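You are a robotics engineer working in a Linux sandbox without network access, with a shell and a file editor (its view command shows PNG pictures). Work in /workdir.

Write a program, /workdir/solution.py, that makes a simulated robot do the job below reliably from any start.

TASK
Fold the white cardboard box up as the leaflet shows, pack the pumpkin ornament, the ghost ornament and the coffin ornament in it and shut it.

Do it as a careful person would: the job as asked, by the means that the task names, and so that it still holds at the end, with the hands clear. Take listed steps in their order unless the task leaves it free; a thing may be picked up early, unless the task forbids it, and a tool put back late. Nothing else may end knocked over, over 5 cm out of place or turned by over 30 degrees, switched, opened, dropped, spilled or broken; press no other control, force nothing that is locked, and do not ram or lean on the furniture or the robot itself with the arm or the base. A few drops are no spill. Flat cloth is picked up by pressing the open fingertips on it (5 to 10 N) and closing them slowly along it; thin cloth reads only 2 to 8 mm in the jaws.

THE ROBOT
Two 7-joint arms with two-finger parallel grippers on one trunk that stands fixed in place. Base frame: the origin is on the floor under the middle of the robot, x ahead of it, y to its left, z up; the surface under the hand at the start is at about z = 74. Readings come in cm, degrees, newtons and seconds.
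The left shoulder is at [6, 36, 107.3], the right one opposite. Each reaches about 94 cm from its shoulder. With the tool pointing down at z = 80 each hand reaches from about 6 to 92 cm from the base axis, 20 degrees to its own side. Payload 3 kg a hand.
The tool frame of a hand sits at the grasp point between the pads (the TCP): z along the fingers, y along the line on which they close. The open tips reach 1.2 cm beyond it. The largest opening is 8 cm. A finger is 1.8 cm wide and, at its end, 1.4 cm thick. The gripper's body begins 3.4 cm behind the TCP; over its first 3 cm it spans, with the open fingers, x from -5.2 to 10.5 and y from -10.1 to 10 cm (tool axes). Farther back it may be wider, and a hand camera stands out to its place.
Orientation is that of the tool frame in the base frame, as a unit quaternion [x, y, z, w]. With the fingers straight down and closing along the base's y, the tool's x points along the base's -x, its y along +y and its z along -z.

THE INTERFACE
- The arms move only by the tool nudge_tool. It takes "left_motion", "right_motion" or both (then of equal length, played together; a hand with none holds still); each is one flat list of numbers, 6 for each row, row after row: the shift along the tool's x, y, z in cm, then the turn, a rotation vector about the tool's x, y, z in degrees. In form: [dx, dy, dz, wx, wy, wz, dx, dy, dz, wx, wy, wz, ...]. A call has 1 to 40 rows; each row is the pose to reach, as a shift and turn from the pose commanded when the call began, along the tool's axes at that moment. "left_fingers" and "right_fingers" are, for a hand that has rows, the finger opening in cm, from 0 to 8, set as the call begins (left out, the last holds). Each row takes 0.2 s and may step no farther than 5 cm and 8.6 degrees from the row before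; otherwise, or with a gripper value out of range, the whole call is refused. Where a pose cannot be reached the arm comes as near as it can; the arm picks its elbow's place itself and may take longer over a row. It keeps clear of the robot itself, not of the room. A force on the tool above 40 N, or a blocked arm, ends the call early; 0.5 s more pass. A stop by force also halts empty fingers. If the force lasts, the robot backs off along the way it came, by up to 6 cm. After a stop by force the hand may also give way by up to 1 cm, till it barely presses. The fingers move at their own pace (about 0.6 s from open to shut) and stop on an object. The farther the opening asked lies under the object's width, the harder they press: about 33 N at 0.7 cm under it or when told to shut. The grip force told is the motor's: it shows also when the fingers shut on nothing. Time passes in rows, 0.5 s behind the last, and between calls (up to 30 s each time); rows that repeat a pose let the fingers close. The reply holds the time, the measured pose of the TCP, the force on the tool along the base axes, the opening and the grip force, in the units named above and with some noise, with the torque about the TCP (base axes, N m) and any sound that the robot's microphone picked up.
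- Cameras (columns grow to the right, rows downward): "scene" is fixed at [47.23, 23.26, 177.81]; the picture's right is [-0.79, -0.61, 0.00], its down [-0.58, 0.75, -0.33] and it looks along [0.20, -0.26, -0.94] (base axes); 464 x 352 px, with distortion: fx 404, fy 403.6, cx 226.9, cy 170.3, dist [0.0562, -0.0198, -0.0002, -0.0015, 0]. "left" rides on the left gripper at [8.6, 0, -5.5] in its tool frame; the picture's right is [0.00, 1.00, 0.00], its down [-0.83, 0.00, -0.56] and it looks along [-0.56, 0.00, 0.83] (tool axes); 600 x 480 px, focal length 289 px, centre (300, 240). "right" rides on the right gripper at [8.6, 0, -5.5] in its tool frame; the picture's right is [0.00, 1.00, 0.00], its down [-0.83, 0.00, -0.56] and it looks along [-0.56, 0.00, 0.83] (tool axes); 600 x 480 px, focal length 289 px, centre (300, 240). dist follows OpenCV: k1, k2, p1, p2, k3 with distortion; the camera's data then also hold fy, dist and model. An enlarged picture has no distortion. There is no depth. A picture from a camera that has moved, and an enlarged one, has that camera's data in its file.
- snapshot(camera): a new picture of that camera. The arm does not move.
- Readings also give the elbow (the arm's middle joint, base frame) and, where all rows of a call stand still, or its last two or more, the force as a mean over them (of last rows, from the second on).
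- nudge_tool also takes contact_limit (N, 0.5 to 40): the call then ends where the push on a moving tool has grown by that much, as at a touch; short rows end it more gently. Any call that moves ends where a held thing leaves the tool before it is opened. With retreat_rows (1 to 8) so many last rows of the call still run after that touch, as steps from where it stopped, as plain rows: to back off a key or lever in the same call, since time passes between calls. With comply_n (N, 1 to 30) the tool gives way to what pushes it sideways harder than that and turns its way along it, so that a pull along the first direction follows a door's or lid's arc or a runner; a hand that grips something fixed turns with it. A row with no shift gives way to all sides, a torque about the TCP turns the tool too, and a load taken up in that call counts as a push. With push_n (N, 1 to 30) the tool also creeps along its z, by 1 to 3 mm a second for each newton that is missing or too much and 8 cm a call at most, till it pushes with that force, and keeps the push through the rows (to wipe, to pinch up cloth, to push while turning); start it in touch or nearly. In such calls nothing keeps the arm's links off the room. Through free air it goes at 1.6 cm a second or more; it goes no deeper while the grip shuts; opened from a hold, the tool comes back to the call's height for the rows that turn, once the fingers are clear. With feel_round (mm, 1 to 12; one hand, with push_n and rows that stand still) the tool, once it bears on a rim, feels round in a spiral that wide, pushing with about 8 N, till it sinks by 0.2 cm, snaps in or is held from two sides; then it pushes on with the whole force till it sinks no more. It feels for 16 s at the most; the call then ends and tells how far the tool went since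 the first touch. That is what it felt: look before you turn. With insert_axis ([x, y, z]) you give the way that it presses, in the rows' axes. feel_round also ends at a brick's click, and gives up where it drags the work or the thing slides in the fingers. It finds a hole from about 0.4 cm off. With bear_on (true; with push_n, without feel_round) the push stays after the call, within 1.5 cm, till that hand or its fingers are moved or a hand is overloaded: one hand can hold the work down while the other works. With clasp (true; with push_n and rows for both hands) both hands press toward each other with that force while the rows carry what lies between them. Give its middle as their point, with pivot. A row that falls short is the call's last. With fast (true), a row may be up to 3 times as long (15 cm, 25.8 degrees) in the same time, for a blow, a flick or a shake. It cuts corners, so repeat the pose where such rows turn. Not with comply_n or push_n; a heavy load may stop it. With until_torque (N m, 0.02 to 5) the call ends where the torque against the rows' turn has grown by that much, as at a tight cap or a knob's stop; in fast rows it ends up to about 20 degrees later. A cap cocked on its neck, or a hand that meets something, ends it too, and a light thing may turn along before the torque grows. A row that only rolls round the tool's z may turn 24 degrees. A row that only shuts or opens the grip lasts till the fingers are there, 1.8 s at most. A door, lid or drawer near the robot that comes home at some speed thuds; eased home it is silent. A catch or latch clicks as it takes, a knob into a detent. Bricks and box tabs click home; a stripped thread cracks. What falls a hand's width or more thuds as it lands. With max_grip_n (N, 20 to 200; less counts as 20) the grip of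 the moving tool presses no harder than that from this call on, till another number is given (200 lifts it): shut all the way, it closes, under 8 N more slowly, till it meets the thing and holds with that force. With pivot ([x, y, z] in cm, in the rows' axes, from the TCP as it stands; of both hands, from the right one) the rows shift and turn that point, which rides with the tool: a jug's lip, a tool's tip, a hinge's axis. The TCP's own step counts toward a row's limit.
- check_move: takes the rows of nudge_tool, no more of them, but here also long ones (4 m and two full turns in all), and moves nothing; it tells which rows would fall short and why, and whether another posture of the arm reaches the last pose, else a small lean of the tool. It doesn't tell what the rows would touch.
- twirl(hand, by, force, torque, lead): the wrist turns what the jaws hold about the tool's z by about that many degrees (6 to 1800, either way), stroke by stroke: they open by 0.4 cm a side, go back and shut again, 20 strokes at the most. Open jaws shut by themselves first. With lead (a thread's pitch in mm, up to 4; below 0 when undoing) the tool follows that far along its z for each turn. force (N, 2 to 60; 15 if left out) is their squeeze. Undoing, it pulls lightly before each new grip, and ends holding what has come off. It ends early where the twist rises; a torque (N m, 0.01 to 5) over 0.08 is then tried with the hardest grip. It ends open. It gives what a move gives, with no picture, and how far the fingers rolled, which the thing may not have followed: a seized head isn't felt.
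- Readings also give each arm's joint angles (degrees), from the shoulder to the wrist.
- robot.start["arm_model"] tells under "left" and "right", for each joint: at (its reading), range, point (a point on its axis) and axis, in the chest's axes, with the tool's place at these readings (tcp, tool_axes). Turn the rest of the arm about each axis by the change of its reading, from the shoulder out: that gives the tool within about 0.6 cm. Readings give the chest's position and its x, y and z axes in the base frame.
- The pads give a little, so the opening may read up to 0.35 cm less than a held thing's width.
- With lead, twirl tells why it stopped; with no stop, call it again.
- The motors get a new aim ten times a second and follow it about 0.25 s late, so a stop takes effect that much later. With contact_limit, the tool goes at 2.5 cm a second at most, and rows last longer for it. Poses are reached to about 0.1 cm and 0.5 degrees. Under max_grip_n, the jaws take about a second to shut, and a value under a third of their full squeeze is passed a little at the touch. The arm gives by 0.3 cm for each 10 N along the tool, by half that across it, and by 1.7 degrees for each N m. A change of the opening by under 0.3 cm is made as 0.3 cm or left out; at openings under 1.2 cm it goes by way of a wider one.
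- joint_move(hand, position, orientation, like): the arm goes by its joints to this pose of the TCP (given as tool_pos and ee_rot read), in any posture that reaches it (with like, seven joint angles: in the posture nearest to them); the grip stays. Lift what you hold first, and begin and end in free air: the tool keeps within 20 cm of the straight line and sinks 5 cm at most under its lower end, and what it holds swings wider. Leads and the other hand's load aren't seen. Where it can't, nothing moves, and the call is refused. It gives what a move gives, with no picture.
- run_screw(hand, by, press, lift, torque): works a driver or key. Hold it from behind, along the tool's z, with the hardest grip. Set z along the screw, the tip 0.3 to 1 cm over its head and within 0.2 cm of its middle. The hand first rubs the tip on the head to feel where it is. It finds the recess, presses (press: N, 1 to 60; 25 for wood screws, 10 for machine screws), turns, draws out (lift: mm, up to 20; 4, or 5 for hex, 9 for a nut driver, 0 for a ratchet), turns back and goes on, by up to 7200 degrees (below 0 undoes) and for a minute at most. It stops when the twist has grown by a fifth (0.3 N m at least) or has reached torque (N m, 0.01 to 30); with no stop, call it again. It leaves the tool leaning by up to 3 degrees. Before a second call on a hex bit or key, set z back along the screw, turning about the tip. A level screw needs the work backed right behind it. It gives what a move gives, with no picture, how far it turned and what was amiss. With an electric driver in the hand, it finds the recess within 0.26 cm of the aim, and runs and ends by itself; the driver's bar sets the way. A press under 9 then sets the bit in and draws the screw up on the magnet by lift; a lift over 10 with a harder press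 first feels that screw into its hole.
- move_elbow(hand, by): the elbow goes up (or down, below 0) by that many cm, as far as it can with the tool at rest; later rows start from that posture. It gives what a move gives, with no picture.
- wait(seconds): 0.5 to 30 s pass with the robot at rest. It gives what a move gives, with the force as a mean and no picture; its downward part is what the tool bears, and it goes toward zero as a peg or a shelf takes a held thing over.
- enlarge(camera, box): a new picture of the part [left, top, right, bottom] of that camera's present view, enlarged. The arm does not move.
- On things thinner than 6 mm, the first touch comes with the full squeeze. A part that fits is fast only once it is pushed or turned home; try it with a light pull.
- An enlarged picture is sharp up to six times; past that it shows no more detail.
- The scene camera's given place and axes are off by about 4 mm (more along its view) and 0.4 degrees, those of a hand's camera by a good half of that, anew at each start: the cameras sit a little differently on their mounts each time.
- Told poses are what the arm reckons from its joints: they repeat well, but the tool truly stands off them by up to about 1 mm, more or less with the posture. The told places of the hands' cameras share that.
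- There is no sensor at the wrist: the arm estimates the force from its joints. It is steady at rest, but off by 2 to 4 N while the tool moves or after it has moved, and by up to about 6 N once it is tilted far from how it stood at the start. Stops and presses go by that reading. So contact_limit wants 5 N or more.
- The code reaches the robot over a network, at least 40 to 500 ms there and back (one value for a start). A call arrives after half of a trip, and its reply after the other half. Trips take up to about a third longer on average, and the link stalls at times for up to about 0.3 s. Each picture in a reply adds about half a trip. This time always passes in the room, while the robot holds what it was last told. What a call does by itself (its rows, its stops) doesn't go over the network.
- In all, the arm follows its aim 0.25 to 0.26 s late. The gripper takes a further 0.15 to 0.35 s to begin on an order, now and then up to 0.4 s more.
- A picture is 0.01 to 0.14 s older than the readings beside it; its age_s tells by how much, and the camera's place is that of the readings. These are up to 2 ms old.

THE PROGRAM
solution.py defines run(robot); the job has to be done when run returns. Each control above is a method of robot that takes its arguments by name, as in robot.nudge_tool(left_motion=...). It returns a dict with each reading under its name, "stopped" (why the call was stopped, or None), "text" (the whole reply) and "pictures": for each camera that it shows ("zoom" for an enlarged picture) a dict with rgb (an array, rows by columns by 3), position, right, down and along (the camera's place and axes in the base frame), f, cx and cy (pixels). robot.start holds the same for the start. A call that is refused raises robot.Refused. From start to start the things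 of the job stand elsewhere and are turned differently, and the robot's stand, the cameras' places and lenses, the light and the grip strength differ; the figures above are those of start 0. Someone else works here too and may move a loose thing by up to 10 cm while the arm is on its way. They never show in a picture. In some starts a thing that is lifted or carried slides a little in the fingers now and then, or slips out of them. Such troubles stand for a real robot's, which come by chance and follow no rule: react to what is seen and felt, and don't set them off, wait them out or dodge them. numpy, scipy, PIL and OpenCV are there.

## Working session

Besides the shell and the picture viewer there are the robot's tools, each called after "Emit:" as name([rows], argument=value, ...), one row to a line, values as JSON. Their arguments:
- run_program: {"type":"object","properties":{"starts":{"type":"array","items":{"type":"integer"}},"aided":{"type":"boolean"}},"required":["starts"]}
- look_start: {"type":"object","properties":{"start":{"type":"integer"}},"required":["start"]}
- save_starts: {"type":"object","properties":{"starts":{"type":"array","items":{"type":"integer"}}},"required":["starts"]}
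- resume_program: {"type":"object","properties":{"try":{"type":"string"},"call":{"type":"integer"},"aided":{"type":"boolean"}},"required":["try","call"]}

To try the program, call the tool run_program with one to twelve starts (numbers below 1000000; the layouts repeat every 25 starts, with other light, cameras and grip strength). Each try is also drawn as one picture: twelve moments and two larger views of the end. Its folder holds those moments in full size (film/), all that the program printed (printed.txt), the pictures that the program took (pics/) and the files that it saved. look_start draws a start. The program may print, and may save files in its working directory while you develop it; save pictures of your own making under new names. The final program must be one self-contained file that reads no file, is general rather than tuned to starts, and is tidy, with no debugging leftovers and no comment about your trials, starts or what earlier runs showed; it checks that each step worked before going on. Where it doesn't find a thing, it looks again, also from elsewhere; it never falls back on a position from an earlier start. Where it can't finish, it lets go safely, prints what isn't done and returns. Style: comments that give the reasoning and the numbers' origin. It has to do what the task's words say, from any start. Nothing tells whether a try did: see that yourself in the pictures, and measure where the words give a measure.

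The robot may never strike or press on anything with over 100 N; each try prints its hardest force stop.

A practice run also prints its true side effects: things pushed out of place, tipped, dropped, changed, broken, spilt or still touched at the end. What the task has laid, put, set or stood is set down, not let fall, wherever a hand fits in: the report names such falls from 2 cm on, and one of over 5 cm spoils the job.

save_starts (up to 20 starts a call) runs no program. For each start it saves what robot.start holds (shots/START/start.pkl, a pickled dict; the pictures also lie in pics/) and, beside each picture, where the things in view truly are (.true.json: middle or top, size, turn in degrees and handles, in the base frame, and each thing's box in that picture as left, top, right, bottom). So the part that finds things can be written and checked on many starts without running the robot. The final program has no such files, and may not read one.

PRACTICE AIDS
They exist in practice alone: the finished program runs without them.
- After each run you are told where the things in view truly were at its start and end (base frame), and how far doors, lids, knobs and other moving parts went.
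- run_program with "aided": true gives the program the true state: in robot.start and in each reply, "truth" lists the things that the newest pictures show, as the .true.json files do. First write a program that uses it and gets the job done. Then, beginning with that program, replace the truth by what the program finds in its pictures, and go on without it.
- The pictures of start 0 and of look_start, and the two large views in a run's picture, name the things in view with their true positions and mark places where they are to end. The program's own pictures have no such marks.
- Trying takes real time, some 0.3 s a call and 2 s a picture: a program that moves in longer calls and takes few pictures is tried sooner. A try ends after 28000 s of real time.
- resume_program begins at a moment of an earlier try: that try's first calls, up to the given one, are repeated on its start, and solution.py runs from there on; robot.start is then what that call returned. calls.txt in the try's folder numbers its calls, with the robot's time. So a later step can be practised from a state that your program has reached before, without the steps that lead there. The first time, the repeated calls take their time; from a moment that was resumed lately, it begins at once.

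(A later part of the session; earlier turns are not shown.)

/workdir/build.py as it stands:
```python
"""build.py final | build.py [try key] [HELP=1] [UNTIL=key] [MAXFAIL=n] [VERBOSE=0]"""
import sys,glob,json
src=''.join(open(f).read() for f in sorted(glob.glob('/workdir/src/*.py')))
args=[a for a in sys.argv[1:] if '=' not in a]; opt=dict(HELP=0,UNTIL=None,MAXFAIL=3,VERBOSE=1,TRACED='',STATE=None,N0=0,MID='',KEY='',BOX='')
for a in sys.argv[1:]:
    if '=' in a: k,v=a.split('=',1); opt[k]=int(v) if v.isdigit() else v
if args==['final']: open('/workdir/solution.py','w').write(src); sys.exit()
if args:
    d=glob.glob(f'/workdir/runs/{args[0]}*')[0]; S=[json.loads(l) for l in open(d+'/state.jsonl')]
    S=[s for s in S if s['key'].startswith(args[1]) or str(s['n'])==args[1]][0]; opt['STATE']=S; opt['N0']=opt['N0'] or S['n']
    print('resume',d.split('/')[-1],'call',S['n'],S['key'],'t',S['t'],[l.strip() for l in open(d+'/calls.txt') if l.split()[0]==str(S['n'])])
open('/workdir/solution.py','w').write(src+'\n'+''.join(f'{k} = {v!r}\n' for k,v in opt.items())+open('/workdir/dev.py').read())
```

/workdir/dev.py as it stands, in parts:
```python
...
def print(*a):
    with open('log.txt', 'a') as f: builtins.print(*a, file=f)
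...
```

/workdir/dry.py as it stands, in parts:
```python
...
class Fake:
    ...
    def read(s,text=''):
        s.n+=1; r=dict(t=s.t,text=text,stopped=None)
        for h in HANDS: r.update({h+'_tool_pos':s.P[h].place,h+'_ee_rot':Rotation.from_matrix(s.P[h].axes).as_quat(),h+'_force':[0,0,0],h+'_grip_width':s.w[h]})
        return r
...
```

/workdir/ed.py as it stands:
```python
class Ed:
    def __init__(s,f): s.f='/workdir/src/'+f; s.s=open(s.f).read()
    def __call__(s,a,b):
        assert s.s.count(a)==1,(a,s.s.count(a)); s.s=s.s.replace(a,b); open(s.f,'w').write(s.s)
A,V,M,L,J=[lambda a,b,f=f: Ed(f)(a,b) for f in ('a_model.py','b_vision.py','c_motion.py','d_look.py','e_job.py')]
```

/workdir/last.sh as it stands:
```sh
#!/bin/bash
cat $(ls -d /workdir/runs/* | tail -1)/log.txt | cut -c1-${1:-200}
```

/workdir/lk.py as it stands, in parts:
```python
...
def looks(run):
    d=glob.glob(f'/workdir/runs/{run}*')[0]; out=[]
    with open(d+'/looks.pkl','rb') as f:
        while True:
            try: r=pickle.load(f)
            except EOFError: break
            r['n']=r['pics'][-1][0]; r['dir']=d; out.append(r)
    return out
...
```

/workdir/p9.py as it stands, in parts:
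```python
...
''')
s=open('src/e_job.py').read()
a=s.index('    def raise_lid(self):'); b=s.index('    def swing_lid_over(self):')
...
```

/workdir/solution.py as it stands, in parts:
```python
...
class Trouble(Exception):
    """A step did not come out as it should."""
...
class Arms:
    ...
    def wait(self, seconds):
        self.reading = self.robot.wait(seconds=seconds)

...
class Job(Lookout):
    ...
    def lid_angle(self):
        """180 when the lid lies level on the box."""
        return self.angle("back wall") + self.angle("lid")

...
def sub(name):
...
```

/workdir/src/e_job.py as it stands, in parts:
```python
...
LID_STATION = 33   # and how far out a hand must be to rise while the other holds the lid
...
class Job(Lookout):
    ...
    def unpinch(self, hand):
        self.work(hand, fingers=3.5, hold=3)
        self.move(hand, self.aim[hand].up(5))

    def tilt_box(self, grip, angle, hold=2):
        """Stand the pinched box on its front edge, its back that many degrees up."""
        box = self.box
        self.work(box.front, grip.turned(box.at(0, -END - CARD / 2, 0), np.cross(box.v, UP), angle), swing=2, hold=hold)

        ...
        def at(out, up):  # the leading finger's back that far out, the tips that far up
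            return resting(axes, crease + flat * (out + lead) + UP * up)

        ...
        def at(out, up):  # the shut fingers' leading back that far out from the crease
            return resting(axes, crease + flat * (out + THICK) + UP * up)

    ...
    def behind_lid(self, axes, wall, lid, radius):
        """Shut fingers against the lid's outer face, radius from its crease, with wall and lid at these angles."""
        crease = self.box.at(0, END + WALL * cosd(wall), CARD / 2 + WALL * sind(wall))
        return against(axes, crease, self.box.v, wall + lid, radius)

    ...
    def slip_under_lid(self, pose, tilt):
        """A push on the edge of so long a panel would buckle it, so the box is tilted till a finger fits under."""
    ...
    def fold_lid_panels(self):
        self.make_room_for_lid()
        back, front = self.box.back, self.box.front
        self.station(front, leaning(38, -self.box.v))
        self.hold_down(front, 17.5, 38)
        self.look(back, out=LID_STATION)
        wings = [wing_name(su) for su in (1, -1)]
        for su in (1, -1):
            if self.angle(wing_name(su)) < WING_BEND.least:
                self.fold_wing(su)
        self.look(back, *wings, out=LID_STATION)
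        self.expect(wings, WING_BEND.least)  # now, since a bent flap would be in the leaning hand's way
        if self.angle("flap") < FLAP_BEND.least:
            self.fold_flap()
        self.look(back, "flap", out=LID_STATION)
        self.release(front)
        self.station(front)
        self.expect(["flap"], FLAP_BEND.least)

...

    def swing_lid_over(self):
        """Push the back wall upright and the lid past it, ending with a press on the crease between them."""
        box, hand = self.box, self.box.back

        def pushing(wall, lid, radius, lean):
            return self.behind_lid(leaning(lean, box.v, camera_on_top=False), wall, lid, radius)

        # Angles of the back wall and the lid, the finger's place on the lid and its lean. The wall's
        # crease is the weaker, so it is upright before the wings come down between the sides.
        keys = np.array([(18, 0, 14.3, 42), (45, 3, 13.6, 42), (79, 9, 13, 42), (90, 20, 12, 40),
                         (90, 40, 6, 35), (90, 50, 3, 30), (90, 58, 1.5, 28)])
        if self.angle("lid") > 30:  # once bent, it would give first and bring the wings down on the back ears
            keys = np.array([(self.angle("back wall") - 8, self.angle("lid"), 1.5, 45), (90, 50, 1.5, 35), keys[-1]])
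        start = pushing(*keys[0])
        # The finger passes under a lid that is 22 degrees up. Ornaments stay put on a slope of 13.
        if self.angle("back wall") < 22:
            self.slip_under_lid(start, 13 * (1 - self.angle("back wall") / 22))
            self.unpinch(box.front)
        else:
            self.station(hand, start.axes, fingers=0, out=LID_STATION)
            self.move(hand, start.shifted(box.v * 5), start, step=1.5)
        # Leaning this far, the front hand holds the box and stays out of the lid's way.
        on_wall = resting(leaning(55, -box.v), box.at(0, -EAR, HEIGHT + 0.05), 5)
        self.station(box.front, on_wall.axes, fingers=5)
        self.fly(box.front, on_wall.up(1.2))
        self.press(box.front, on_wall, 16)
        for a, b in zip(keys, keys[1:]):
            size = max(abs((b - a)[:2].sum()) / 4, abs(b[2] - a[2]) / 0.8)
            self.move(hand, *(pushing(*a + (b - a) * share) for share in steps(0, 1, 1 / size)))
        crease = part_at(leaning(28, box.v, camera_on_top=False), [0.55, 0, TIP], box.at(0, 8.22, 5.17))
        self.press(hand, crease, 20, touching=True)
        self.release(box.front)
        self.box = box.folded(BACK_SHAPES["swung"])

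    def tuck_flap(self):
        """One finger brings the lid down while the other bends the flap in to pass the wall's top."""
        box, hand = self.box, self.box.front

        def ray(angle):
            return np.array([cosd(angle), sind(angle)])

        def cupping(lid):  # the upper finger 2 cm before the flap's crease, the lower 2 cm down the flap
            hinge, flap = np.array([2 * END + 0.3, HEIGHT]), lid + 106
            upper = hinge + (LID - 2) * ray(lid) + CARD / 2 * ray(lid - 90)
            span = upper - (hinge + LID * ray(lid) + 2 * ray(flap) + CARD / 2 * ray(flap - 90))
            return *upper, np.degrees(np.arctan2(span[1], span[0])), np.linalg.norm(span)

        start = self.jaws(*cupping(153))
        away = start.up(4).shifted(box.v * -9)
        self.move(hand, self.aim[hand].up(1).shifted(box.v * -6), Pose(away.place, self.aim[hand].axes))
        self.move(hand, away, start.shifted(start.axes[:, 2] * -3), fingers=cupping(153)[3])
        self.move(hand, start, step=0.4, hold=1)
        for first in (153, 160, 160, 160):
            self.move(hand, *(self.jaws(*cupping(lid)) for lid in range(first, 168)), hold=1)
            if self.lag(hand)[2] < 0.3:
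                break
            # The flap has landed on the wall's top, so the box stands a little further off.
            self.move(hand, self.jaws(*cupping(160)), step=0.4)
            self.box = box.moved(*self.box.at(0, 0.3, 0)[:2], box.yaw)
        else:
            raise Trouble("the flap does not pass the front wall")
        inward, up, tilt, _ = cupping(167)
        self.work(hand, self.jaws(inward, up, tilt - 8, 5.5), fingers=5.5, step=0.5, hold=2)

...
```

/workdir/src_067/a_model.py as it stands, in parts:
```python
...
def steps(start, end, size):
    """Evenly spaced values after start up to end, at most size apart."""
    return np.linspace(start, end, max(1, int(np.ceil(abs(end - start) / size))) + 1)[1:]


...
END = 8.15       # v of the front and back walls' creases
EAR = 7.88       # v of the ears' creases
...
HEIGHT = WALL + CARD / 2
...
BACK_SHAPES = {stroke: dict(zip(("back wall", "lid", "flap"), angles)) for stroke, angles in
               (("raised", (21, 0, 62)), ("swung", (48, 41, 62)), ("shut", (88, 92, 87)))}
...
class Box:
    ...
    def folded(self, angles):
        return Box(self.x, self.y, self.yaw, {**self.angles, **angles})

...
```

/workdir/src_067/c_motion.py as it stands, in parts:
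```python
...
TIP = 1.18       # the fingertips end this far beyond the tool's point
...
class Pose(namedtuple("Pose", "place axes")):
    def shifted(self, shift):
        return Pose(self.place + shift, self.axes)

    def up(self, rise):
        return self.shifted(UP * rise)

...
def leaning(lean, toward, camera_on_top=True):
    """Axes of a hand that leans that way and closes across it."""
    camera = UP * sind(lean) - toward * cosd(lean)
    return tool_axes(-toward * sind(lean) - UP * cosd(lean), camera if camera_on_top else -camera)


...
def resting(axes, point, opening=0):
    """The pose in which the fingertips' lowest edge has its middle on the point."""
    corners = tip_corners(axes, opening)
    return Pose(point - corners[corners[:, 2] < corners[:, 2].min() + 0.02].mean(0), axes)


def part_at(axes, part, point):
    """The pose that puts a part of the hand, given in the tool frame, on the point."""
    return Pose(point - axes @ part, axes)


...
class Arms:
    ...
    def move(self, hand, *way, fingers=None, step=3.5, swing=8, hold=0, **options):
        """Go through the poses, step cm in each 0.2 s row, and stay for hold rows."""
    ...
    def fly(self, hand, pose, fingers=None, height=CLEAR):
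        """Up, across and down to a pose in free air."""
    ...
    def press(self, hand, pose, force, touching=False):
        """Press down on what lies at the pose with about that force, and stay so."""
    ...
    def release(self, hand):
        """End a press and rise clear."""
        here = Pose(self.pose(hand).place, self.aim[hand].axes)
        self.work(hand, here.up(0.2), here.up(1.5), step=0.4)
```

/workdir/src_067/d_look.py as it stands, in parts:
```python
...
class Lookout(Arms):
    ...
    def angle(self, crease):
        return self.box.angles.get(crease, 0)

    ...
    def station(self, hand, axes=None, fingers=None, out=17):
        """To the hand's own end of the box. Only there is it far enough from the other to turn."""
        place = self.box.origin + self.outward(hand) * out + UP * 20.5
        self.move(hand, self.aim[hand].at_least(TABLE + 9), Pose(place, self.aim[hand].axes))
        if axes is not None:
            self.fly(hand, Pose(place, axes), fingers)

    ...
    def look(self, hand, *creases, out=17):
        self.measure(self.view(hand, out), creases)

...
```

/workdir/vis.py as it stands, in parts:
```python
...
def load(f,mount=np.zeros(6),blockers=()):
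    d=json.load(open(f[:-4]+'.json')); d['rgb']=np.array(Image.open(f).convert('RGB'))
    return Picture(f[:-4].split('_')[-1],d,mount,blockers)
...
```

Emit:
resume_program(try="070_start233", call=541, aided=true)

```text
start 233: the program ran to its end; ended at 1229 s after 96 calls; force stops 0; side effects: none; picture: runs/073_start233/film.png
truly, at the start (base frame, cm): white cardboard box middle [66.5, 21.2, 74.1], turned 166.0 degrees; pumpkin ornament middle [57.8, -22.3, 75.8], turned -79.0 degrees; white cardboard box inside top [66.5, 21.0, 74.3], turned 166.0 degrees; ghost ornament middle [66.2, -20.7, 75.8], turned -79.0 degrees; coffin ornament middle [74.9, -19.1, 75.8], turned -79.0 degrees; ornament board middle [66.2, -20.7, 74.4], turned -79.0 degrees; pumpkin lid middle [78.6, -36.5, 77.7], turned -90.0 degrees; white cardboard box right side middle [56.7, 23.6, 74.1], turned to -0.0 degrees (shut 90.0, open 0.0); white cardboard box front wall middle [69.0, 31.5, 74.1], turned to -0.0 degrees (shut 90.0, open 0.0); white cardboard box right front ear middle [59.2, 34.0, 74.1], turned to -0.0 degrees (shut 90.0, open 0.0); white cardboard box lid flap middle [59.4, -8.3, 74.1], turned to 0.0 degrees (shut 90.0, open 0.0); white cardboard box wall top middle [69.6, 34.2, 74.1], turned to -0.0 degrees (shut 90.0, open 0.0); white cardboard box inner wall middle [70.3, 36.9, 74.1], turned to 0.0 degrees (shut 90.0, open 0.0); plywood bat middle [85.8, -36.5, 77.6], turned -90.0 degrees; white cardboard box back wall middle [64.0, 10.9, 74.1], turned to -0.0 degrees (shut 90.0, open 0.0); white cardboard box right back ear middle [54.2, 13.3, 74.1], turned to 0.0 degrees (shut 90.0, open 0.0)
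truly, at the end (base frame, cm): white cardboard box middle [59.3, 17.3, 74.1], turned -180.0 degrees; pumpkin ornament middle [62.4, 15.4, 75.2], turned -89.0 degrees; white cardboard box inside top [59.4, 17.1, 74.3], turned -180.0 degrees; ghost ornament middle [56.0, 14.9, 75.2], turned -92.0 degrees; coffin ornament middle [57.8, 20.5, 75.2], turned 1.0 degrees; ornament board middle [66.2, -20.7, 74.4], turned -79.0 degrees; white cardboard box lid middle [59.4, 6.4, 85.4], turned to 47.2 degrees (shut 90.0, open 0.0); white cardboard box lid flap middle [59.4, 8.9, 93.3], turned to 76.5 degrees (shut 90.0, open 0.0); white cardboard box right lid wing middle [52.3, 8.2, 85.6], turned to 92.4 degrees (shut 90.0, open 0.0); white cardboard box left lid wing middle [66.5, 8.3, 85.6], turned to 92.6 degrees (shut 90.0, open 0.0); white cardboard box back wall middle [59.4, 7.5, 76.0], turned to 47.0 degrees (shut 90.0, open 0.0); white cardboard box right back ear middle [54.4, 9.4, 76.6], turned to 88.8 degrees (shut 90.0, open 0.0); white cardboard box left back ear middle [64.3, 9.4, 76.6], turned to 88.7 degrees (shut 90.0, open 0.0); pumpkin lid middle [78.6, -36.5, 77.7], turned -90.0 degrees; white cardboard box wall top middle [59.3, 25.2, 79.1], turned to 83.1 degrees (shut 90.0, open 0.0); white cardboard box front wall middle [59.3, 25.5, 76.6], turned to 89.5 degrees (shut 90.0, open 0.0)
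truly, parts that move: white cardboard box right side turns from 90 (shut) to 0 (open) degrees: -0 at the start, -0 to 89.1 on the way, 89.1 at the end; white cardboard box front wall turns from 90 (shut) to 0 (open) degrees: -0 at the start, -0 to 90.5 on the way, 89.5 at the end; white cardboard box right front ear turns from 90 (shut) to 0 (open) degrees: -0 at the start, -0 to 89.6 on the way, 89.6 at the end; white cardboard box lid flap turns from 90 (shut) to 0 (open) degrees: 0 at the start, 0 to 138.5 on the way, 76.5 at the end; white cardboard box wall top turns from 90 (shut) to 0 (open) degrees: -0 at the start, -0 to 83.7 on the way, 83.1 at the end; white cardboard box inner wall turns from 90 (shut) to 0 (open) degrees: 0 at the start, 0 to 96.5 on the way, 96 at the end; white cardboard box back wall turns from 90 (shut) to 0 (open) degrees: -0 at the start, -0 to 90.5 on the way, 47 at the end; white cardboard box right back ear turns from 90 (shut) to 0 (open) degrees: 0 at the start, 0 to 90.9 on the way, 88.8 at the end
```

```bash
cd /workdir; ./last.sh; grep -n "raise_lid\|swing_lid\|tuck\|look\|end" runs/066_start233/log.txt | tail -8
```

```text
== [541] shut[] t1024
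  [546] look r s0.87 (59.0,18.4,-180) e[-0.12  0.07  0.03] WT=88/84 IW=91/95 lid=0/-1
    [547] FW=89 IW=95 BW=1 lid=-1 flap=61 FBE=89 fw=96 nw=95 r w4.44 g0 z20.47 F0,2
    [548]  r w0.0 g32 z20.53 F-2,3
    [549] FS=89 NS=89 l w3.53 g0 z20.50 F-2,-1
    [551] NBE=91 l w4.06 g0 z15.97 F-1,1
    [554] IW=96 l w0.94 g44 z3.85 F-0,2
    [555] off[0.1 0.3] l w0.94 g44 z3.87 F-2,1
  [555] tilt_box 13.0/12 off[0.1 0.3]
    [558] off[0.2 0. ] lid=1 l w0.94 g44 z3.88 F0,0
  [558] tilt_box 0/0 off[0.2 0. ]
    [559]  l w3.53 g0 z3.88 F-0,0
    [561] BW=18 l w3.53 g0 z20.50 F-1,-0
    [562]  l w5.04 g0 z20.50 F-2,-1
    [563] off[0.2 0.2] l w5.04 g0 z15.98 F-2,-1
    [567] FW=90 l w5.04 g0 z6.61 F-1,14
  [567] press lag[0.13 0.28 0.52] F14 off[0.2 0.2]
    [568] BW=43 lid=5 r w0.0 g32 z13.95 F-1,3
    [569] BW=79 lid=8 r w0.0 g32 z18.26 F-0,2
    [570] BW=90 lid=18 FBE=90 r w0.0 g32 z16.69 F-0,4
    [571] lid=36 r w0.0 g32 z10.28 F1,5
    [572] lid=43 r w0.0 g32 z7.98 F0,10
    [573] lid=45 r w0.0 g32 z7.11 F-2,11
    [574] lid=44 r w0.0 g32 z6.78 F-3,12
    [577] lid=45 r w0.0 g32 z6.50 F-3,17
  [577] press lag[ 0.15 -0.11  0.63] F17 off[0.1 0.2]
    [578] FW=90 lid=47 l w5.04 g0 z8.09 F-1,-1
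  [578] swing_lid_over off[0.1 0.2]
    [579] lid=49 l w5.04 g0 z15.65 F-3,-2
    [580] BW=89 lid=46 flap=112 l w2.62 g0 z14.52 F4,4
    [581] BW=90 lid=41 flap=138 l w2.62 g0 z11.66 F0,0
    [582] lid=51 flap=124 l w2.62 g0 z8.29 F1,2
    [583] BW=88 lid=56 flap=132 l w5.53 g0 z7.86 F3,5
  [583] tuck_flap off[0.2 0.2]
    [584] off[0.3 0. ] BW=86 lid=80 flap=132 FBE=89 fw=94 NBE=89 nw=94 l w5.49 g0 z6.65 F18,12
  [585] press_lid_home off[0.4 0. ]
  [594] look r s0.57 (59.1,17.4,180) e[-0.18  0.05 -0.17] WT=88/83 IW=91/96 BW=9/47 lid=9/47 flap=87/76 12s
Trying to shut the lid: the lid did not stay shut
   at shut off[ 0.2 -0.1] WT=83 BW=47 lid=47 flap=76 NFE=90 {'l': array([58.94, 35.42, 94.51]), 'r': array([59.  ,  6.26, 94.48])}
  [632] look l s0.86 (59.3,17.3,180) e[-0.01 -0.03 -0.13] WT=88/83 IW=91/96 BW=48/47 lid=47/47 flap=79/76
== [632] shut[] t1215
  [637] look r s0.00 (59.3,17.3,180) e[ 0.05 -0.02 -0.24] WT=88/83 IW=91/96 lid=49/47
Trying to shut the lid: the box is not where it should be
   at measure < measure < measure < look < shut  {'l': array([38.03, 41.4 , 99.97]), 'r': array([ 59.26, -15.78,  94.5 ])}
dev stop
end [637] t1229 box(59,17,-180) FW=90 BW=47 lid=47 flap=76 fw=93 nw=92
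61:  [439] look l s0.89 (59.0,18.2,180) e[-0.06 -0.1  -0.23]
66:  [476] look l s0.88 (59.0,18.2,180) e[-0.06 -0.1  -0.17]
69:  [505] look r s0.89 (58.9,18.4,-180) e[-0.17  0.1   0.06]
70:  [517] look r s0.72 (59.0,18.3,180) e[-0.05  0.14 -0.3 ] BW=22/22
71:  [517] raise_lid BW=22
73:  [537] tuck_flap lid=83 flap=92 NBE=89
75:  [548] look r s0.80 (58.9,18.3,179) e[-0.09  0.08 -0.61] flap=45/86 BW=86/88 lid=94/94
77:end [556] t1078 box(59,18,-180) FW=89 BW=88 lid=94 flap=86 fw=94 nw=89
```

```bash
cd /workdir; for d in runs/066_*; do echo -n "${d#runs/066_start}: "; grep -A12 "== .*shut" $d/log.txt | grep -v "^==" | sed -n '2,7p' | sed -e 's/  */ /g' -e 's/\[[0-9]*\]//' -e 's/lag\[[^]]*\]//' -e 's/look . s[0-9.]* ([^)]*)//' | tr '\n' '|' | cut -c1-290; echo; done; grep -l TRACED runs/05*/solution.py | head -0; grep -B1 -A22 "== .*shut" runs/059*/log.txt | cut -c1-150 | head -50
```

```text
223:    e[ 0.06 -0.19 0.21] BW=19/20|  raise_lid off[-0.1 0.2] BW=20|  press  F18 off[-0.1 0.2] BW=90 lid=62|  swing_lid_over off[-0.1 0.2]|  tuck_flap BW=87 lid=84 flap=92 FBE=89|  press_lid_home off[0. 0.2] lid=94 flap=86|

224:    e[0.14 0.04 0.08] BW=22/22|  raise_lid BW=22|  press  F19 BW=84 lid=68 FBE=89 NBE=89 nw=90|  tuck_flap off[-0. -0.2] BW=87 lid=84 flap=92 fw=93|  press_lid_home off[-0.1 -0.3] lid=95 flap=85|   e[ 0.11 0.03 -0.02] flap=34/85 BW=87/88 lid=93/95 10s|

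225:    e[ 0.1 -0.2 0.17] BW=20/21|  raise_lid off[-0.1 0.2] BW=21|  press  F18 off[-0.1 0.2] BW=90 lid=61|  swing_lid_over off[-0.1 0.2]|  tuck_flap off[0. 0.2] lid=80 flap=95|  press_lid_home off[0. 0.2] BW=89 lid=93 flap=87|

226:    e[ 0.06 0.06 -0.23] BW=23/23|  raise_lid BW=23|  press  F17 BW=84 lid=68|  tuck_flap BW=86 lid=82 flap=56 fw=94|  press_lid_home off[ 0. -0.3] lid=90 flap=19|   e[-0.01 -0.02 -0.23] flap=92/37 BW=53/48 lid=45/53 7s|

227:    e[ 0.12 -0.1 0.14] BW=20/21|  raise_lid BW=21|  press  F18 BW=90 lid=61|  tuck_flap lid=81 flap=94|  press_lid_home lid=93 flap=87|   e[ 0.05 -0.12 0.18] flap=36/87 BW=88/88 lid=92/93 9s|

228:    e[-0.04 -0. -0.3 ] BW=21/22|  raise_lid BW=22|  press  F19 BW=88 lid=63|  tuck_flap lid=83 flap=92 NBE=89|  press_lid_home lid=94 flap=86|   e[-0.12 -0.08 -0.41] flap=36/86 BW=87/88 lid=93/94|

230:    e[-0.03 -0.08 0.49] BW=21/22|  raise_lid BW=22|  press  F18 BW=88 lid=64 nw=90|  tuck_flap lid=83 flap=92|  press_lid_home lid=94 flap=86|   e[ 0.04 -0.05 0.45] flap=36/85 BW=87/88 lid=92/94|

231:    e[-0.13 0.08 -0.29] BW=22/22|  raise_lid BW=22|  press  F17 BW=86 lid=66 nw=90|  tuck_flap lid=82 flap=92 NBE=89|  press_lid_home lid=94 flap=86|   e[-0.22 -0.07 -0.51] flap=36/86 BW=87/88 lid=93/94|

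232:    e[ 0.06 -0.01 0.08] BW=20/21|  raise_lid BW=21|  press  F17 BW=84 lid=68 FBE=89|  tuck_flap BW=86 lid=82 flap=92|  press_lid_home lid=94 flap=86 fw=94|   e[ 0.04 -0. 0.22] flap=36/85 BW=87/88 lid=93/94|

233:    e[-0.05 0.14 -0.3 ] BW=22/22|  raise_lid BW=22|  press  F19 BW=88 lid=64|  tuck_flap lid=83 flap=92 NBE=89|  press_lid_home lid=94 flap=86|   e[-0.09 0.08 -0.61] flap=45/86 BW=86/88 lid=94/94|

234:    e[ 0.1 -0.16 0.09] BW=21/21|  raise_lid off[-0.1 0.2] BW=21|  press  F19 BW=90 lid=61 nw=90|  tuck_flap off[-0.1 0.2] lid=80 flap=94|  press_lid_home off[-0.1 0.2] lid=93 flap=87|   e[ 0.09 -0.19 0.37] flap=36/87 BW=88/89 lid=93/93|

238:    e[-0.06 -0.06 0.25] BW=20/0|  press  F18 BW=84 lid=68 NBE=89|  tuck_flap off[0.1 0.3] BW=86 lid=82 flap=92|  press_lid_home off[0.1 0.3] lid=95 flap=85 fw=93|   e[-0.08 -0.08 -0.5 ] flap=36/85 BW=86/88 lid=92/95 9s|The box is folded, packed and shut.|

== [485] shut[] t970
  [493] press lag[0.18 0.15 0.53] F16 FW=90 WT=87 IW=92 flap=63 FS=89 FFE=90 FBE=88 NS=89 NFE=90 NBE=92
  [497] look r s0.90 (59.0,18.9,180) e[ 0.02 -0.02 -0.06]
  [509] look r s0.77 (58.9,19.0,180) e[-0.05  0.24 -0.23] BW=22/21
  [509] raise_lid off[ 0.1 -0.2] BW=21
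  [522] press lag[0.22 0.1  0.91] F19 off[ 0.1 -0.2] BW=84 lid=68 fw=96 NBE=89
  [522] swing_lid_over off[ 0.1 -0.2]
    [524] FBE=89 nw=90 l w4.97 g0 z15.64 F2,0
    [525]  l w2.75 g0 z14.40 F2,0
    [526] lid=71 flap=89 l w2.78 g1 z11.69 F3,1
    [527] off[-0.  -0.4] BW=86 lid=79 fw=95 l w2.89 g6 z8.77 F2,12
    [529] lid=83 flap=95 l w2.7 g1 z8.28 F5,-1
    [530] flap=92 l w5.51 g0 z7.85 F2,-0
  [532] press_lid_home off[-0.  -0.2] lid=94 flap=85
  [541] look r s0.90 (58.8,18.3,179) e[-0.11 -0.12 -0.56] fw=99/94 lid=92/95
The box is folded, packed and shut.
end [549] t1115 box(59,18,-180) FW=89 BW=88 lid=95 flap=85 fw=94 nw=90
```

```bash
cd /workdir; ls runs/073_start233/pics | tail; python3 - <<'EOF'
import cv2,glob,numpy as np
fs=sorted(glob.glob('/workdir/runs/073_start233/film/*'))
print(fs[:20])
EOF
```

```text
667_left.json
667_left.png
674_right.json
674_right.png
681_left.json
681_left.png
689_right.json
689_right.png
698_right.json
698_right.png
['/workdir/runs/073_start233/film/00_1024s.png', '/workdir/runs/073_start233/film/01_1024s.png', '/workdir/runs/073_start233/film/02_1078s.png', '/workdir/runs/073_start233/film/03_1078s.png', '/workdir/runs/073_start233/film/04_1078s.png', '/workdir/runs/073_start233/film/05_1138s.png', '/workdir/runs/073_start233/film/06_1138s.png', '/workdir/runs/073_start233/film/07_1199s.png', '/workdir/runs/073_start233/film/08_1199s.png', '/workdir/runs/073_start233/film/09_1199s.png', '/workdir/runs/073_start233/film/10_1229s.png', '/workdir/runs/073_start233/film/11_1229s.png']
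```

```bash
cd /workdir; python3 - <<'EOF'
import json,numpy as np
np.set_printoptions(precision=2,suppress=True)
for d in ('066_start233','066_start225','066_start234','066_start224','073_start233'):
    print(d)
    seen=0
    for l in open(f'runs/{d}/q.jsonl'):
        n,w,ql,qr,fl,fr,pl,pr=json.loads(l)
        if 'swing_lid_over' in w and pr[2]<85 and pr[1]>0 and 'station' not in w and 'fly' not in w and seen<9:
            seen+=1; print('  ',n,w[-1],np.array(pr)-[0,0,74],np.array(fr),'L',np.array(fl))
EOF
grep "look r" runs/066_start2{33,25,34,24}/log.txt | grep "BW=2"
```

```text
066_start233
   524 swing_lid_over [58.9  12.4  10.28] [-0.3 -3.1  3.6] L [ 1.3 -2.  16.1]
   525 swing_lid_over [58.9  10.96  7.94] [-1.8 -0.6  4.3] L [ 2.  -2.5 15.4]
   526 swing_lid_over [58.9  10.35  7.18] [-2.1  0.1  8.3] L [ 1.9 -2.4 15.7]
   527 swing_lid_over [58.91  9.97  6.84] [-2.   0.4  9. ] L [ 1.8 -2.3 15.9]
   528 swing_lid_over [58.89  9.95  6.68] [-0.5  2.1 11. ] L [ 1.7 -2.1 15.7]
   529 swing_lid_over [58.87  9.75  6.54] [ 1.6  1.8 13.3] L [ 1.7 -2.2 15.6]
   530 swing_lid_over [58.87  9.73  6.53] [-0.1  1.1 16.9] L [ 1.9 -2.3 15.5]
   531 swing_lid_over [58.87  9.76  6.52] [-0.3  1.3 18.9] L [ 1.9 -2.3 15.5]
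066_start225
   528 swing_lid_over [60.15 10.59 10.3 ] [-2.7 -1.7  2. ] L [ 1.1  0.4 14.8]
   529 swing_lid_over [60.12  9.26  7.92] [-2.6 -1.1  3.8] L [ 0.9  0.4 14.5]
   530 swing_lid_over [60.12  8.49  7.09] [-3.6 -1.9  6.7] L [ 1.2  0.4 14. ]
   531 swing_lid_over [60.12  8.08  6.76] [-3.8 -1.9  7.5] L [ 1.   0.3 14.3]
   532 swing_lid_over [60.13  8.09  6.7 ] [-2.4 -0.2 10.2] L [ 1.1  0.3 14.2]
   533 swing_lid_over [60.03  7.91  6.47] [ 0.5 -0.6 10.2] L [ 1.2  0.4 14.2]
   534 swing_lid_over [60.04  8.02  6.33] [-1.   0.2 12.8] L [ 1.1  0.3 14.2]
   535 swing_lid_over [60.04  8.03  6.32] [-1.7 -0.4 14.8] L [ 1.1  0.4 14. ]
   536 swing_lid_over [60.05  8.04  6.31] [-3.3 -1.1 18.5] L [ 1.1  0.4 13.9]
066_start234
   535 swing_lid_over [61.53  9.16 10.3 ] [1.6 0.1 3.5] L [ 0.2  0.8 14.8]
   536 swing_lid_over [61.56  7.71  7.92] [ 0.6 -0.1  4.5] L [ 0.2  1.1 14.4]
   537 swing_lid_over [61.57  7.1   7.17] [0.5 1.5 4.9] L [ 0.   1.2 14.9]
   538 swing_lid_over [61.57  6.65  6.8 ] [1.2 0.4 7.6] L [ 0.1  1.3 14.7]
   539 swing_lid_over [61.57  6.59  6.68] [ 1.2  0.2 10.6] L [ 0.2  1.1 14.6]
   540 swing_lid_over [61.53  6.5   6.54] [ 1.6  0.1 11.2] L [ 0.3  1.  14.5]
   541 swing_lid_over [61.52  6.61  6.39] [ 3.5  1.  13.1] L [ 0.2  0.9 14.6]
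   542 swing_lid_over [61.52  6.61  6.38] [ 2.3  0.8 15. ] L [ 0.7  1.1 14.4]
   543 swing_lid_over [61.52  6.6   6.37] [ 1.1  1.1 18.7] L [ 0.7  1.  14.4]
066_start224
   528 swing_lid_over [63.62  6.66 10.21] [-0.2  0.   2.7] L [-0.1 -2.1 17.6]
   529 swing_lid_over [63.57  5.2   7.77] [1.7 0.8 4.1] L [-0.5 -2.3 16.5]
   530 swing_lid_over [63.58  4.56  6.97] [0.1 2.3 6.6] L [-0.2 -2.4 16.6]
   531 swing_lid_over [63.6   4.2   6.77] [-0.5  1.2 10.2] L [-0.2 -2.5 16.4]
   532 swing_lid_over [63.59  4.13  6.75] [-1.8  0.8 14.2] L [-0.2 -2.5 16.3]
   533 swing_lid_over [63.59  4.12  6.74] [ 1.   3.  16.9] L [-0.8 -2.3 19.2]
   534 swing_lid_over [63.58  4.11  6.74] [ 0.3  2.9 18.7] L [-0.8 -2.4 18.9]
073_start233
   571 swing_lid_over [58.94 12.45 10.28] [-1.6  0.7  5.1] L [ 2.3 -1.4 15. ]
   572 swing_lid_over [59.   11.12  7.98] [-0.7  0.  10.1] L [ 3.  -1.9 13.9]
   573 swing_lid_over [59.01 10.32  7.11] [-0.8 -1.6 10.6] L [ 2.7 -2.  14.1]
   574 swing_lid_over [59.01  9.97  6.78] [ 0.5 -2.6 11.6] L [ 2.4 -1.8 14.6]
   575 swing_lid_over [59.    9.9   6.68] [ 0.9 -3.2 14.2] L [ 2.5 -1.7 14.4]
   576 swing_lid_over [58.91  9.77  6.53] [ 2.1 -2.7 14.1] L [ 2.5 -1.9 14.5]
   577 swing_lid_over [58.91  9.79  6.5 ] [ 2.1 -2.8 17.3] L [ 2.6 -1.9 14.5]
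   578 swing_lid_over [58.9   9.8   6.48] [ 0.7 -2.4 16.9] L [ 2.1 -1.1 -0.9]
runs/066_start233/log.txt:  [517] look r s0.72 (59.0,18.3,180) e[-0.05  0.14 -0.3 ] BW=22/22
runs/066_start225/log.txt:  [521] look r s0.70 (60.1,16.5,-180) e[ 0.1  -0.2   0.17] BW=20/21
runs/066_start234/log.txt:  [528] look r s0.76 (61.5,15.0,-180) e[ 0.1  -0.16  0.09] BW=21/21
runs/066_start224/log.txt:  [521] look r s0.80 (63.5,12.5,-180) e[0.14 0.04 0.08] BW=22/22
```

```bash
cd /workdir; cat > t32.py <<'EOF'
import glob,pickle,numpy as np
out=[]
for d in sorted(glob.glob('runs/05[578]*')+glob.glob('runs/066*')):
    try: f=open(d+'/looks.pkl','rb')
    except: continue
    while True:
        try: r=pickle.load(f)
        except EOFError: break
        x,y,yaw,A=r['prior']
        if r['true'] and A.get('front wall',0)>82 and abs(abs(yaw)-round(abs(yaw)/180)*180)<1e-6 and not r['creases']:
            s=1 if abs(yaw)<90 else -1
            out.append((s,(r['true'][1]-y)*s,r['true'][0]-x))
o=np.array(out)
for s in (1,-1):
    a=o[o[:,0]==s]; print(s,len(a),'dv mean %.2f sd %.2f min %.2f max %.2f'%(a[:,1].mean(),a[:,1].std(),a[:,1].min(),a[:,1].max()), np.round(np.percentile(a[:,1],[10,50,90]),2))
EOF
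python3 t32.py
```

```text
1 8 dv mean 0.05 sd 0.05 min -0.00 max 0.10 [-0.    0.05  0.1 ]
-1 68 dv mean 0.03 sd 0.06 min -0.10 max 0.15 [-0.05  0.05  0.1 ]
```

```bash
cd /workdir
python3 - <<'EOF'
s=open('src/e_job.py').read()
a=s.index('    def swing_lid_over(self):'); b=s.index('    def tuck_flap(self):')
new='''    def swing_lid_over(self):
        """Push the back wall upright and the lid past it, ending with a press on the crease between them."""
        box, hand = self.box, self.box.back

        def pushing(wall, lid, radius, lean):
            return self.behind_lid(leaning(lean, box.v, camera_on_top=False), wall, lid, radius)

        def follow(keys):
            for a, b in zip(keys, keys[1:]):
                size = max(abs((b - a)[:2].sum()) / 4, abs(b[2] - a[2]) / 0.8)
                self.move(hand, *(pushing(*a + (b - a) * share) for share in steps(0, 1, 1 / size)))

        # Angles of the back wall and the lid, the finger's place on the lid and its lean. The wall's
        # crease is the weaker, so it is upright before the wings come down between the sides.
        keys = np.array([(18, 0, 14.3, 42), (45, 3, 13.6, 42), (79, 9, 13, 42), (90, 20, 12, 40),
                         (90, 40, 6, 35), (90, 50, 3, 30), (90, 58, 1.5, 28)])
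        if self.angle("lid") > 30:  # once bent, it would give first and bring the wings down on the back ears
            keys = np.array([(self.angle("back wall") - 8, self.angle("lid"), 1.5, 45), (90, 50, 1.5, 35), keys[-1]])
        start = pushing(*keys[0])
        if self.angle("back wall") < 22:  # the height at which the finger passes under the lid
            self.look(box.front, out=9)
            self.slip_under_lid(start, 13 * (1 - self.angle("back wall") / 22))  # ornaments stay put on this slope
            follow(keys[[0, 1, 2, 1, 0]])  # so that it stands by itself and can't push the box once that is let go
            self.unpinch(box.front)
        else:
            self.station(hand, start.axes, fingers=0, out=LID_STATION)
            self.move(hand, start.shifted(box.v * 5), start, step=1.5)
        box = self.box
        # Leaning this far, the front hand holds the box and stays out of the lid's way.
        on_wall = resting(leaning(55, -box.v), box.at(0, -EAR, HEIGHT + 0.05), 5)
        self.station(box.front, on_wall.axes, fingers=5)
        self.fly(box.front, on_wall.up(1.2))
        self.press(box.front, on_wall, 16)
        follow(keys)
        # The fingers' flat ends lie on the lid from its crease on, and so set its slope.
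        self.press(hand, part_at(self.aim[hand].axes, [0.55, 0, TIP], box.at(0, 8, 5.25)), 20, touching=True)
        self.release(box.front)
        self.box = box.folded(BACK_SHAPES["swung"])

'''
open('src/e_job.py','w').write(s[:a]+new+s[b:])
from ed import *
J('''        if self.angle("back wall") < 22:  # the height at which the finger passes under the lid
            self.look(box.front, out=9)
''','''        if self.angle("back wall") < 22:  # the height at which the finger passes under the lid
''')
J('''        box = self.box
        # Leaning this far''','''        # Leaning this far''')
J('''            self.look(back, out=LID_STATION)
            self.swing_lid_over()''','''            self.look(front, out=9)
            self.swing_lid_over()''')
J('np.array([2 * END + 0.3, HEIGHT])','np.array([2 * END + 0.2, HEIGHT])')
EOF
python3 build.py 070_start233 shut MAXFAIL=1 TRACED=swing_lid_over,tuck_flap,press_lid_home
```

```text
resume 070_start233 call 541 shut[] t 1024.2 ['541 1024.3 s snapshot']
```

Emit:
resume_program(try="070_start233", call=541, aided=true)

```text
start 233: the program ran to its end; ended at 1161 s after 66 calls; force stops 0; side effects: none; picture: runs/074_start233/film.png
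truly, at the start (base frame, cm): white cardboard box middle [66.5, 21.2, 74.1], turned 166.0 degrees; pumpkin ornament middle [57.8, -22.3, 75.8], turned -79.0 degrees; white cardboard box inside top [66.5, 21.0, 74.3], turned 166.0 degrees; ghost ornament middle [66.2, -20.7, 75.8], turned -79.0 degrees; coffin ornament middle [74.9, -19.1, 75.8], turned -79.0 degrees; ornament board middle [66.2, -20.7, 74.4], turned -79.0 degrees; pumpkin lid middle [78.6, -36.5, 77.7], turned -90.0 degrees; white cardboard box right side middle [56.7, 23.6, 74.1], turned to -0.0 degrees (shut 90.0, open 0.0); white cardboard box front wall middle [69.0, 31.5, 74.1], turned to -0.0 degrees (shut 90.0, open 0.0); white cardboard box right front ear middle [59.2, 34.0, 74.1], turned to -0.0 degrees (shut 90.0, open 0.0); white cardboard box lid flap middle [59.4, -8.3, 74.1], turned to 0.0 degrees (shut 90.0, open 0.0); white cardboard box wall top middle [69.6, 34.2, 74.1], turned to -0.0 degrees (shut 90.0, open 0.0); white cardboard box inner wall middle [70.3, 36.9, 74.1], turned to 0.0 degrees (shut 90.0, open 0.0); plywood bat middle [85.8, -36.5, 77.6], turned -90.0 degrees; white cardboard box back wall middle [64.0, 10.9, 74.1], turned to -0.0 degrees (shut 90.0, open 0.0); white cardboard box right back ear middle [54.2, 13.3, 74.1], turned to 0.0 degrees (shut 90.0, open 0.0)
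truly, at the end (base frame, cm): white cardboard box middle [59.1, 18.2, 74.1], turned -180.0 degrees; pumpkin ornament middle [62.2, 16.2, 75.2], turned -88.0 degrees; white cardboard box inside top [59.1, 18.0, 74.3], turned -180.0 degrees; ghost ornament middle [55.8, 15.8, 75.2], turned -92.0 degrees; coffin ornament middle [57.5, 21.1, 75.2], turned 2.0 degrees; white cardboard box wall top middle [59.1, 26.0, 79.1], turned to 82.4 degrees (shut 90.0, open 0.0); white cardboard box front wall middle [59.1, 26.4, 76.6], turned to 89.5 degrees (shut 90.0, open 0.0); white cardboard box inner wall middle [59.1, 25.7, 76.7], turned to 96.7 degrees (shut 90.0, open 0.0); white cardboard box right side middle [51.4, 18.2, 76.6], turned to 89.5 degrees (shut 90.0, open 0.0); white cardboard box right lid wing middle [52.1, 17.7, 76.9], turned to 94.5 degrees (shut 90.0, open 0.0); white cardboard box lid middle [59.1, 17.5, 78.8], turned to 94.2 degrees (shut 90.0, open 0.0); folded orange t-shirt middle [70.6, 54.5, 77.1], turned -89.0 degrees; white cardboard box right back ear middle [54.2, 10.3, 76.6], turned to 89.5 degrees (shut 90.0, open 0.0); ornament board middle [66.2, -20.7, 74.4], turned -79.0 degrees; white cardboard box left lid wing middle [66.2, 17.8, 76.9], turned to 94.8 degrees (shut 90.0, open 0.0); white cardboard box left side middle [66.8, 18.2, 76.6], turned to 89.5 degrees (shut 90.0, open 0.0)
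truly, parts that move: white cardboard box right side turns from 90 (shut) to 0 (open) degrees: -0 at the start, -0 to 89.5 on the way, 89.5 at the end; white cardboard box front wall turns from 90 (shut) to 0 (open) degrees: -0 at the start, -0 to 90.2 on the way, 89.5 at the end; white cardboard box right front ear turns from 90 (shut) to 0 (open) degrees: -0 at the start, -0 to 90 on the way, 89.6 at the end; white cardboard box lid flap turns from 90 (shut) to 0 (open) degrees: 0 at the start, 0 to 99.6 on the way, 85.5 at the end; white cardboard box wall top turns from 90 (shut) to 0 (open) degrees: -0 at the start, -0 to 83.7 on the way, 82.4 at the end; white cardboard box inner wall turns from 90 (shut) to 0 (open) degrees: 0 at the start, 0 to 97.2 on the way, 96.7 at the end; white cardboard box back wall turns from 90 (shut) to 0 (open) degrees: -0 at the start, -0 to 90.5 on the way, 87.6 at the end; white cardboard box right back ear turns from 90 (shut) to 0 (open) degrees: 0 at the start, 0 to 90.9 on the way, 89.5 at the end
```

```bash
cd /workdir; ./last.sh
```

```text
== [541] shut[] t1024
  [546] look l s0.92 (59.1,18.2,180) e[ 0.02 -0.13 -0.21] WT=88/84 IW=91/95 lid=-1/-1
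    [547] FW=89 WT=84 IW=95 lid=-1 flap=61 FS=89 fw=96 NS=89 NFE=90 nw=95 r w4.44 g0 z20.51 F0,2
    [548]  r w0.0 g32 z20.51 F-2,5
    [551] FBE=89 NBE=91 l w4.06 g0 z15.96 F0,1
    [552] BW=1 l w4.06 g0 z7.40 F-2,2
    [554] IW=97 l w0.94 g44 z3.95 F-1,0
    [555] off[-0.   0.3] l w0.94 g44 z3.90 F-2,1
  [555] tilt_box 13.0/12 off[-0.   0.3]
    [557] flap=63 r w0.0 g32 z6.21 F-2,3
    [558] lid=1 flap=62 l w0.94 g44 z3.95 F-0,1
  [558] tilt_box 0/0 
    [559] lid=5 r w0.0 g32 z13.88 F-2,4
    [560] BW=79 lid=8 r w0.0 g32 z18.22 F-3,4
    [561] lid=3 r w0.0 g32 z13.89 F1,5
    [562] lid=-0 r w0.0 g33 z6.23 F1,5
    [563] WT=82 l w3.53 g0 z3.94 F-1,0
    [565] BW=20 l w3.53 g0 z20.50 F-1,-0
    [566]  l w5.04 g0 z20.52 F-2,0
    [570] FW=90 l w5.04 g0 z6.64 F-2,11
  [571] press lag[0.25 0.17 0.55] F17 
    [572] BW=45 lid=2 r w0.0 g32 z13.93 F-0,2
    [573] BW=80 lid=7 r w0.0 g32 z18.27 F0,4
    [574] BW=90 lid=18 r w0.0 g32 z16.77 F-1,6
    [575] lid=38 FBE=90 r w0.0 g32 z10.29 F-2,6
    [576] lid=46 r w0.0 g32 z7.94 F-0,8
    [577] lid=48 r w0.0 g32 z7.19 F-1,7
    [578] lid=52 r w0.0 g32 z6.88 F-0,8
    [579] lid=56 r w0.0 g33 z6.73 F-0,9
    [580] BW=89 lid=63 r w0.0 g32 z6.58 F-0,13
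    [581] lid=64 r w0.0 g32 z6.57 F-1,16
    [582] BW=88 r w0.0 g32 z6.60 F-1,18
  [582] press lag[ 0.16 -0.05  0.96] F18 
    [583] FW=90 l w5.04 g0 z8.11 F-4,-0
  [583] swing_lid_over 
    [585] lid=65 l w2.66 g0 z14.35 F-1,-1
    [586] BW=86 lid=70 flap=96 FBE=89 l w2.69 g2 z11.74 F1,1
    [587] BW=86 lid=82 flap=100 NBE=89 nw=95 l w2.69 g2 z8.30 F2,1
    [588] flap=92 fw=95 l w5.49 g0 z7.72 F-4,0
  [588] tuck_flap 
    [589] BW=87 lid=91 flap=88 l w5.49 g0 z6.03 F-2,1
    [590] lid=94 flap=86 l w5.49 g0 z5.28 F-2,2
  [590] press_lid_home 
  [599] look r s0.90 (59.0,18.3,180) e[-0.09  0.06 -0.3 ] WT=88/82 IW=91/97 BW=86/88 lid=94/94 flap=37/86
The box is folded, packed and shut.
end [607] t1161 box(59,18,-180) FW=90 BW=88 lid=94 flap=86 fw=95 nw=94
```

```bash
cd /workdir
python3 - <<'EOF'
from ed import *
J('''        # The flat palm leaves the top 10 degrees short of level; a fingertip over each tab does the rest.
        top = resting(leaning(0, -box.v), self.box.at(0, -7.7, HEIGHT + 0.25), 7)
        self.fly(hand, top.up(1.2), fingers=7)
        self.press(hand, top, 30)
        self.release(hand)
''','''        self.level_top()  # the flat palm leaves it 10 degrees short

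    def level_top(self):
        """A fingertip over each tab presses the double wall's top level."""
        box, hand = self.box, self.box.front
        top = resting(leaning(0, -box.v), box.at(0, -7.7, HEIGHT + 0.25), 7)
        self.fly(hand, top.up(1.2), fingers=7)
        self.press(hand, top, 30)
        self.release(hand)
''')
J('''            self.release(hand)
            self.station(hand)
        self.wait(5)  # a lid that isn't held by its flap opens within this time
        self.box = self.box.folded(BACK_SHAPES["shut"])
        self.look(back, *BACK_SHAPES["shut"], out=12)  # from here a raised lid would stand out against the mat
        if self.lid_angle() < 175:
            raise Trouble("the lid did not stay shut")
''','''            self.release(hand)
            self.station(hand)
        self.wait(5)  # a lid that isn't held by its flap opens within this time
        self.check_shut()
        self.station(back, out=LID_STATION)
        self.station(front, leaning(0, -self.box.v))
        self.level_top()  # each tilt of the box has eased the tabs up a little
        self.station(front)
        self.check_shut()
''')
J('''    def shut(self):
''','''    def check_shut(self):
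        self.box = self.box.folded(BACK_SHAPES["shut"])
        self.look(self.box.back, *BACK_SHAPES["shut"], out=12)  # from here a raised lid stands out against the mat
        if self.lid_angle() < 175:
            raise Trouble("the lid did not stay shut")

    def shut(self):
''')
EOF
cat > x5.py <<'EOF'

_un = Job.unpinch
def unpinch(s, hand):
    _un(s, hand); b = s.box
    b.origin = b.origin + b.v * DV; b.x, b.y = b.origin[:2]
Job.unpinch = unpinch
sub('level_top')
EOF
python3 build.py 070_start233 shut MAXFAIL=1 TRACED=tuck_flap,press_lid_home,level_top; echo "DV = 0.3" >> solution.py; cat x5.py >> solution.py
```

```text
resume 070_start233 call 541 shut[] t 1024.2 ['541 1024.3 s snapshot']
```

Emit:
resume_program(try="070_start233", call=541, aided=true)

```text
start 233: the program ran to its end; ended at 1205 s after 96 calls; force stops 0; side effects: none; picture: runs/075_start233/film.png
truly, at the start (base frame, cm): white cardboard box middle [66.5, 21.2, 74.1], turned 166.0 degrees; pumpkin ornament middle [57.8, -22.3, 75.8], turned -79.0 degrees; white cardboard box inside top [66.5, 21.0, 74.3], turned 166.0 degrees; ghost ornament middle [66.2, -20.7, 75.8], turned -79.0 degrees; coffin ornament middle [74.9, -19.1, 75.8], turned -79.0 degrees; ornament board middle [66.2, -20.7, 74.4], turned -79.0 degrees; pumpkin lid middle [78.6, -36.5, 77.7], turned -90.0 degrees; white cardboard box right side middle [56.7, 23.6, 74.1], turned to -0.0 degrees (shut 90.0, open 0.0); white cardboard box front wall middle [69.0, 31.5, 74.1], turned to -0.0 degrees (shut 90.0, open 0.0); white cardboard box right front ear middle [59.2, 34.0, 74.1], turned to -0.0 degrees (shut 90.0, open 0.0); white cardboard box lid flap middle [59.4, -8.3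, 74.1], turned to 0.0 degrees (shut 90.0, open 0.0); white cardboard box wall top middle [69.6, 34.2, 74.1], turned to -0.0 degrees (shut 90.0, open 0.0); white cardboard box inner wall middle [70.3, 36.9, 74.1], turned to 0.0 degrees (shut 90.0, open 0.0); plywood bat middle [85.8, -36.5, 77.6], turned -90.0 degrees; white cardboard box back wall middle [64.0, 10.9, 74.1], turned to -0.0 degrees (shut 90.0, open 0.0); white cardboard box right back ear middle [54.2, 13.3, 74.1], turned to 0.0 degrees (shut 90.0, open 0.0)
truly, at the end (base frame, cm): white cardboard box middle [59.3, 20.3, 74.1], turned 179.0 degrees; pumpkin ornament middle [62.4, 18.0, 75.2], turned -88.0 degrees; white cardboard box inside top [59.3, 20.1, 74.3], turned 179.0 degrees; ghost ornament middle [55.9, 17.7, 75.2], turned -92.0 degrees; coffin ornament middle [57.7, 23.0, 75.2], turned 2.0 degrees; white cardboard box wall top middle [59.4, 28.1, 79.1], turned to 86.3 degrees (shut 90.0, open 0.0); white cardboard box front wall middle [59.4, 28.5, 76.6], turned to 89.4 degrees (shut 90.0, open 0.0); white cardboard box right side middle [51.6, 20.4, 76.6], turned to 89.1 degrees (shut 90.0, open 0.0); white cardboard box inner wall middle [59.4, 27.7, 76.7], turned to 92.9 degrees (shut 90.0, open 0.0); white cardboard box right lid wing middle [52.2, 7.7, 85.8], turned to 95.3 degrees (shut 90.0, open 0.0); white cardboard box right back ear middle [54.3, 12.6, 76.6], turned to 91.3 degrees (shut 90.0, open 0.0); folded orange t-shirt middle [70.6, 54.5, 77.1], turned -89.0 degrees; white cardboard box left side middle [67.0, 20.2, 76.6], turned to 89.1 degrees (shut 90.0, open 0.0); white cardboard box lid flap middle [59.2, 4.6, 93.5], turned to 61.9 degrees (shut 90.0, open 0.0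); ornament board middle [66.2, -20.7, 74.4], turned -79.0 degrees; folded orange t-shirt middle [71.6, 54.9, 75.0], turned -91.0 degrees
truly, parts that move: white cardboard box right side turns from 90 (shut) to 0 (open) degrees: -0 at the start, -0 to 89.1 on the way, 89.1 at the end; white cardboard box front wall turns from 90 (shut) to 0 (open) degrees: -0 at the start, -0 to 90 on the way, 89.4 at the end; white cardboard box right front ear turns from 90 (shut) to 0 (open) degrees: -0 at the start, -0 to 89.6 on the way, 89.6 at the end; white cardboard box lid flap turns from 90 (shut) to 0 (open) degrees: 0 at the start, 0 to 94.9 on the way, 61.9 at the end; white cardboard box wall top turns from 90 (shut) to 0 (open) degrees: -0 at the start, -0 to 86.3 on the way, 86.3 at the end; white cardboard box inner wall turns from 90 (shut) to 0 (open) degrees: 0 at the start, 0 to 97.1 on the way, 92.9 at the end; white cardboard box back wall turns from 90 (shut) to 0 (open) degrees: -0 at the start, -0 to 90.6 on the way, 46.4 at the end; white cardboard box right back ear turns from 90 (shut) to 0 (open) degrees: 0 at the start, 0 to 91.5 on the way, 91.3 at the end
```

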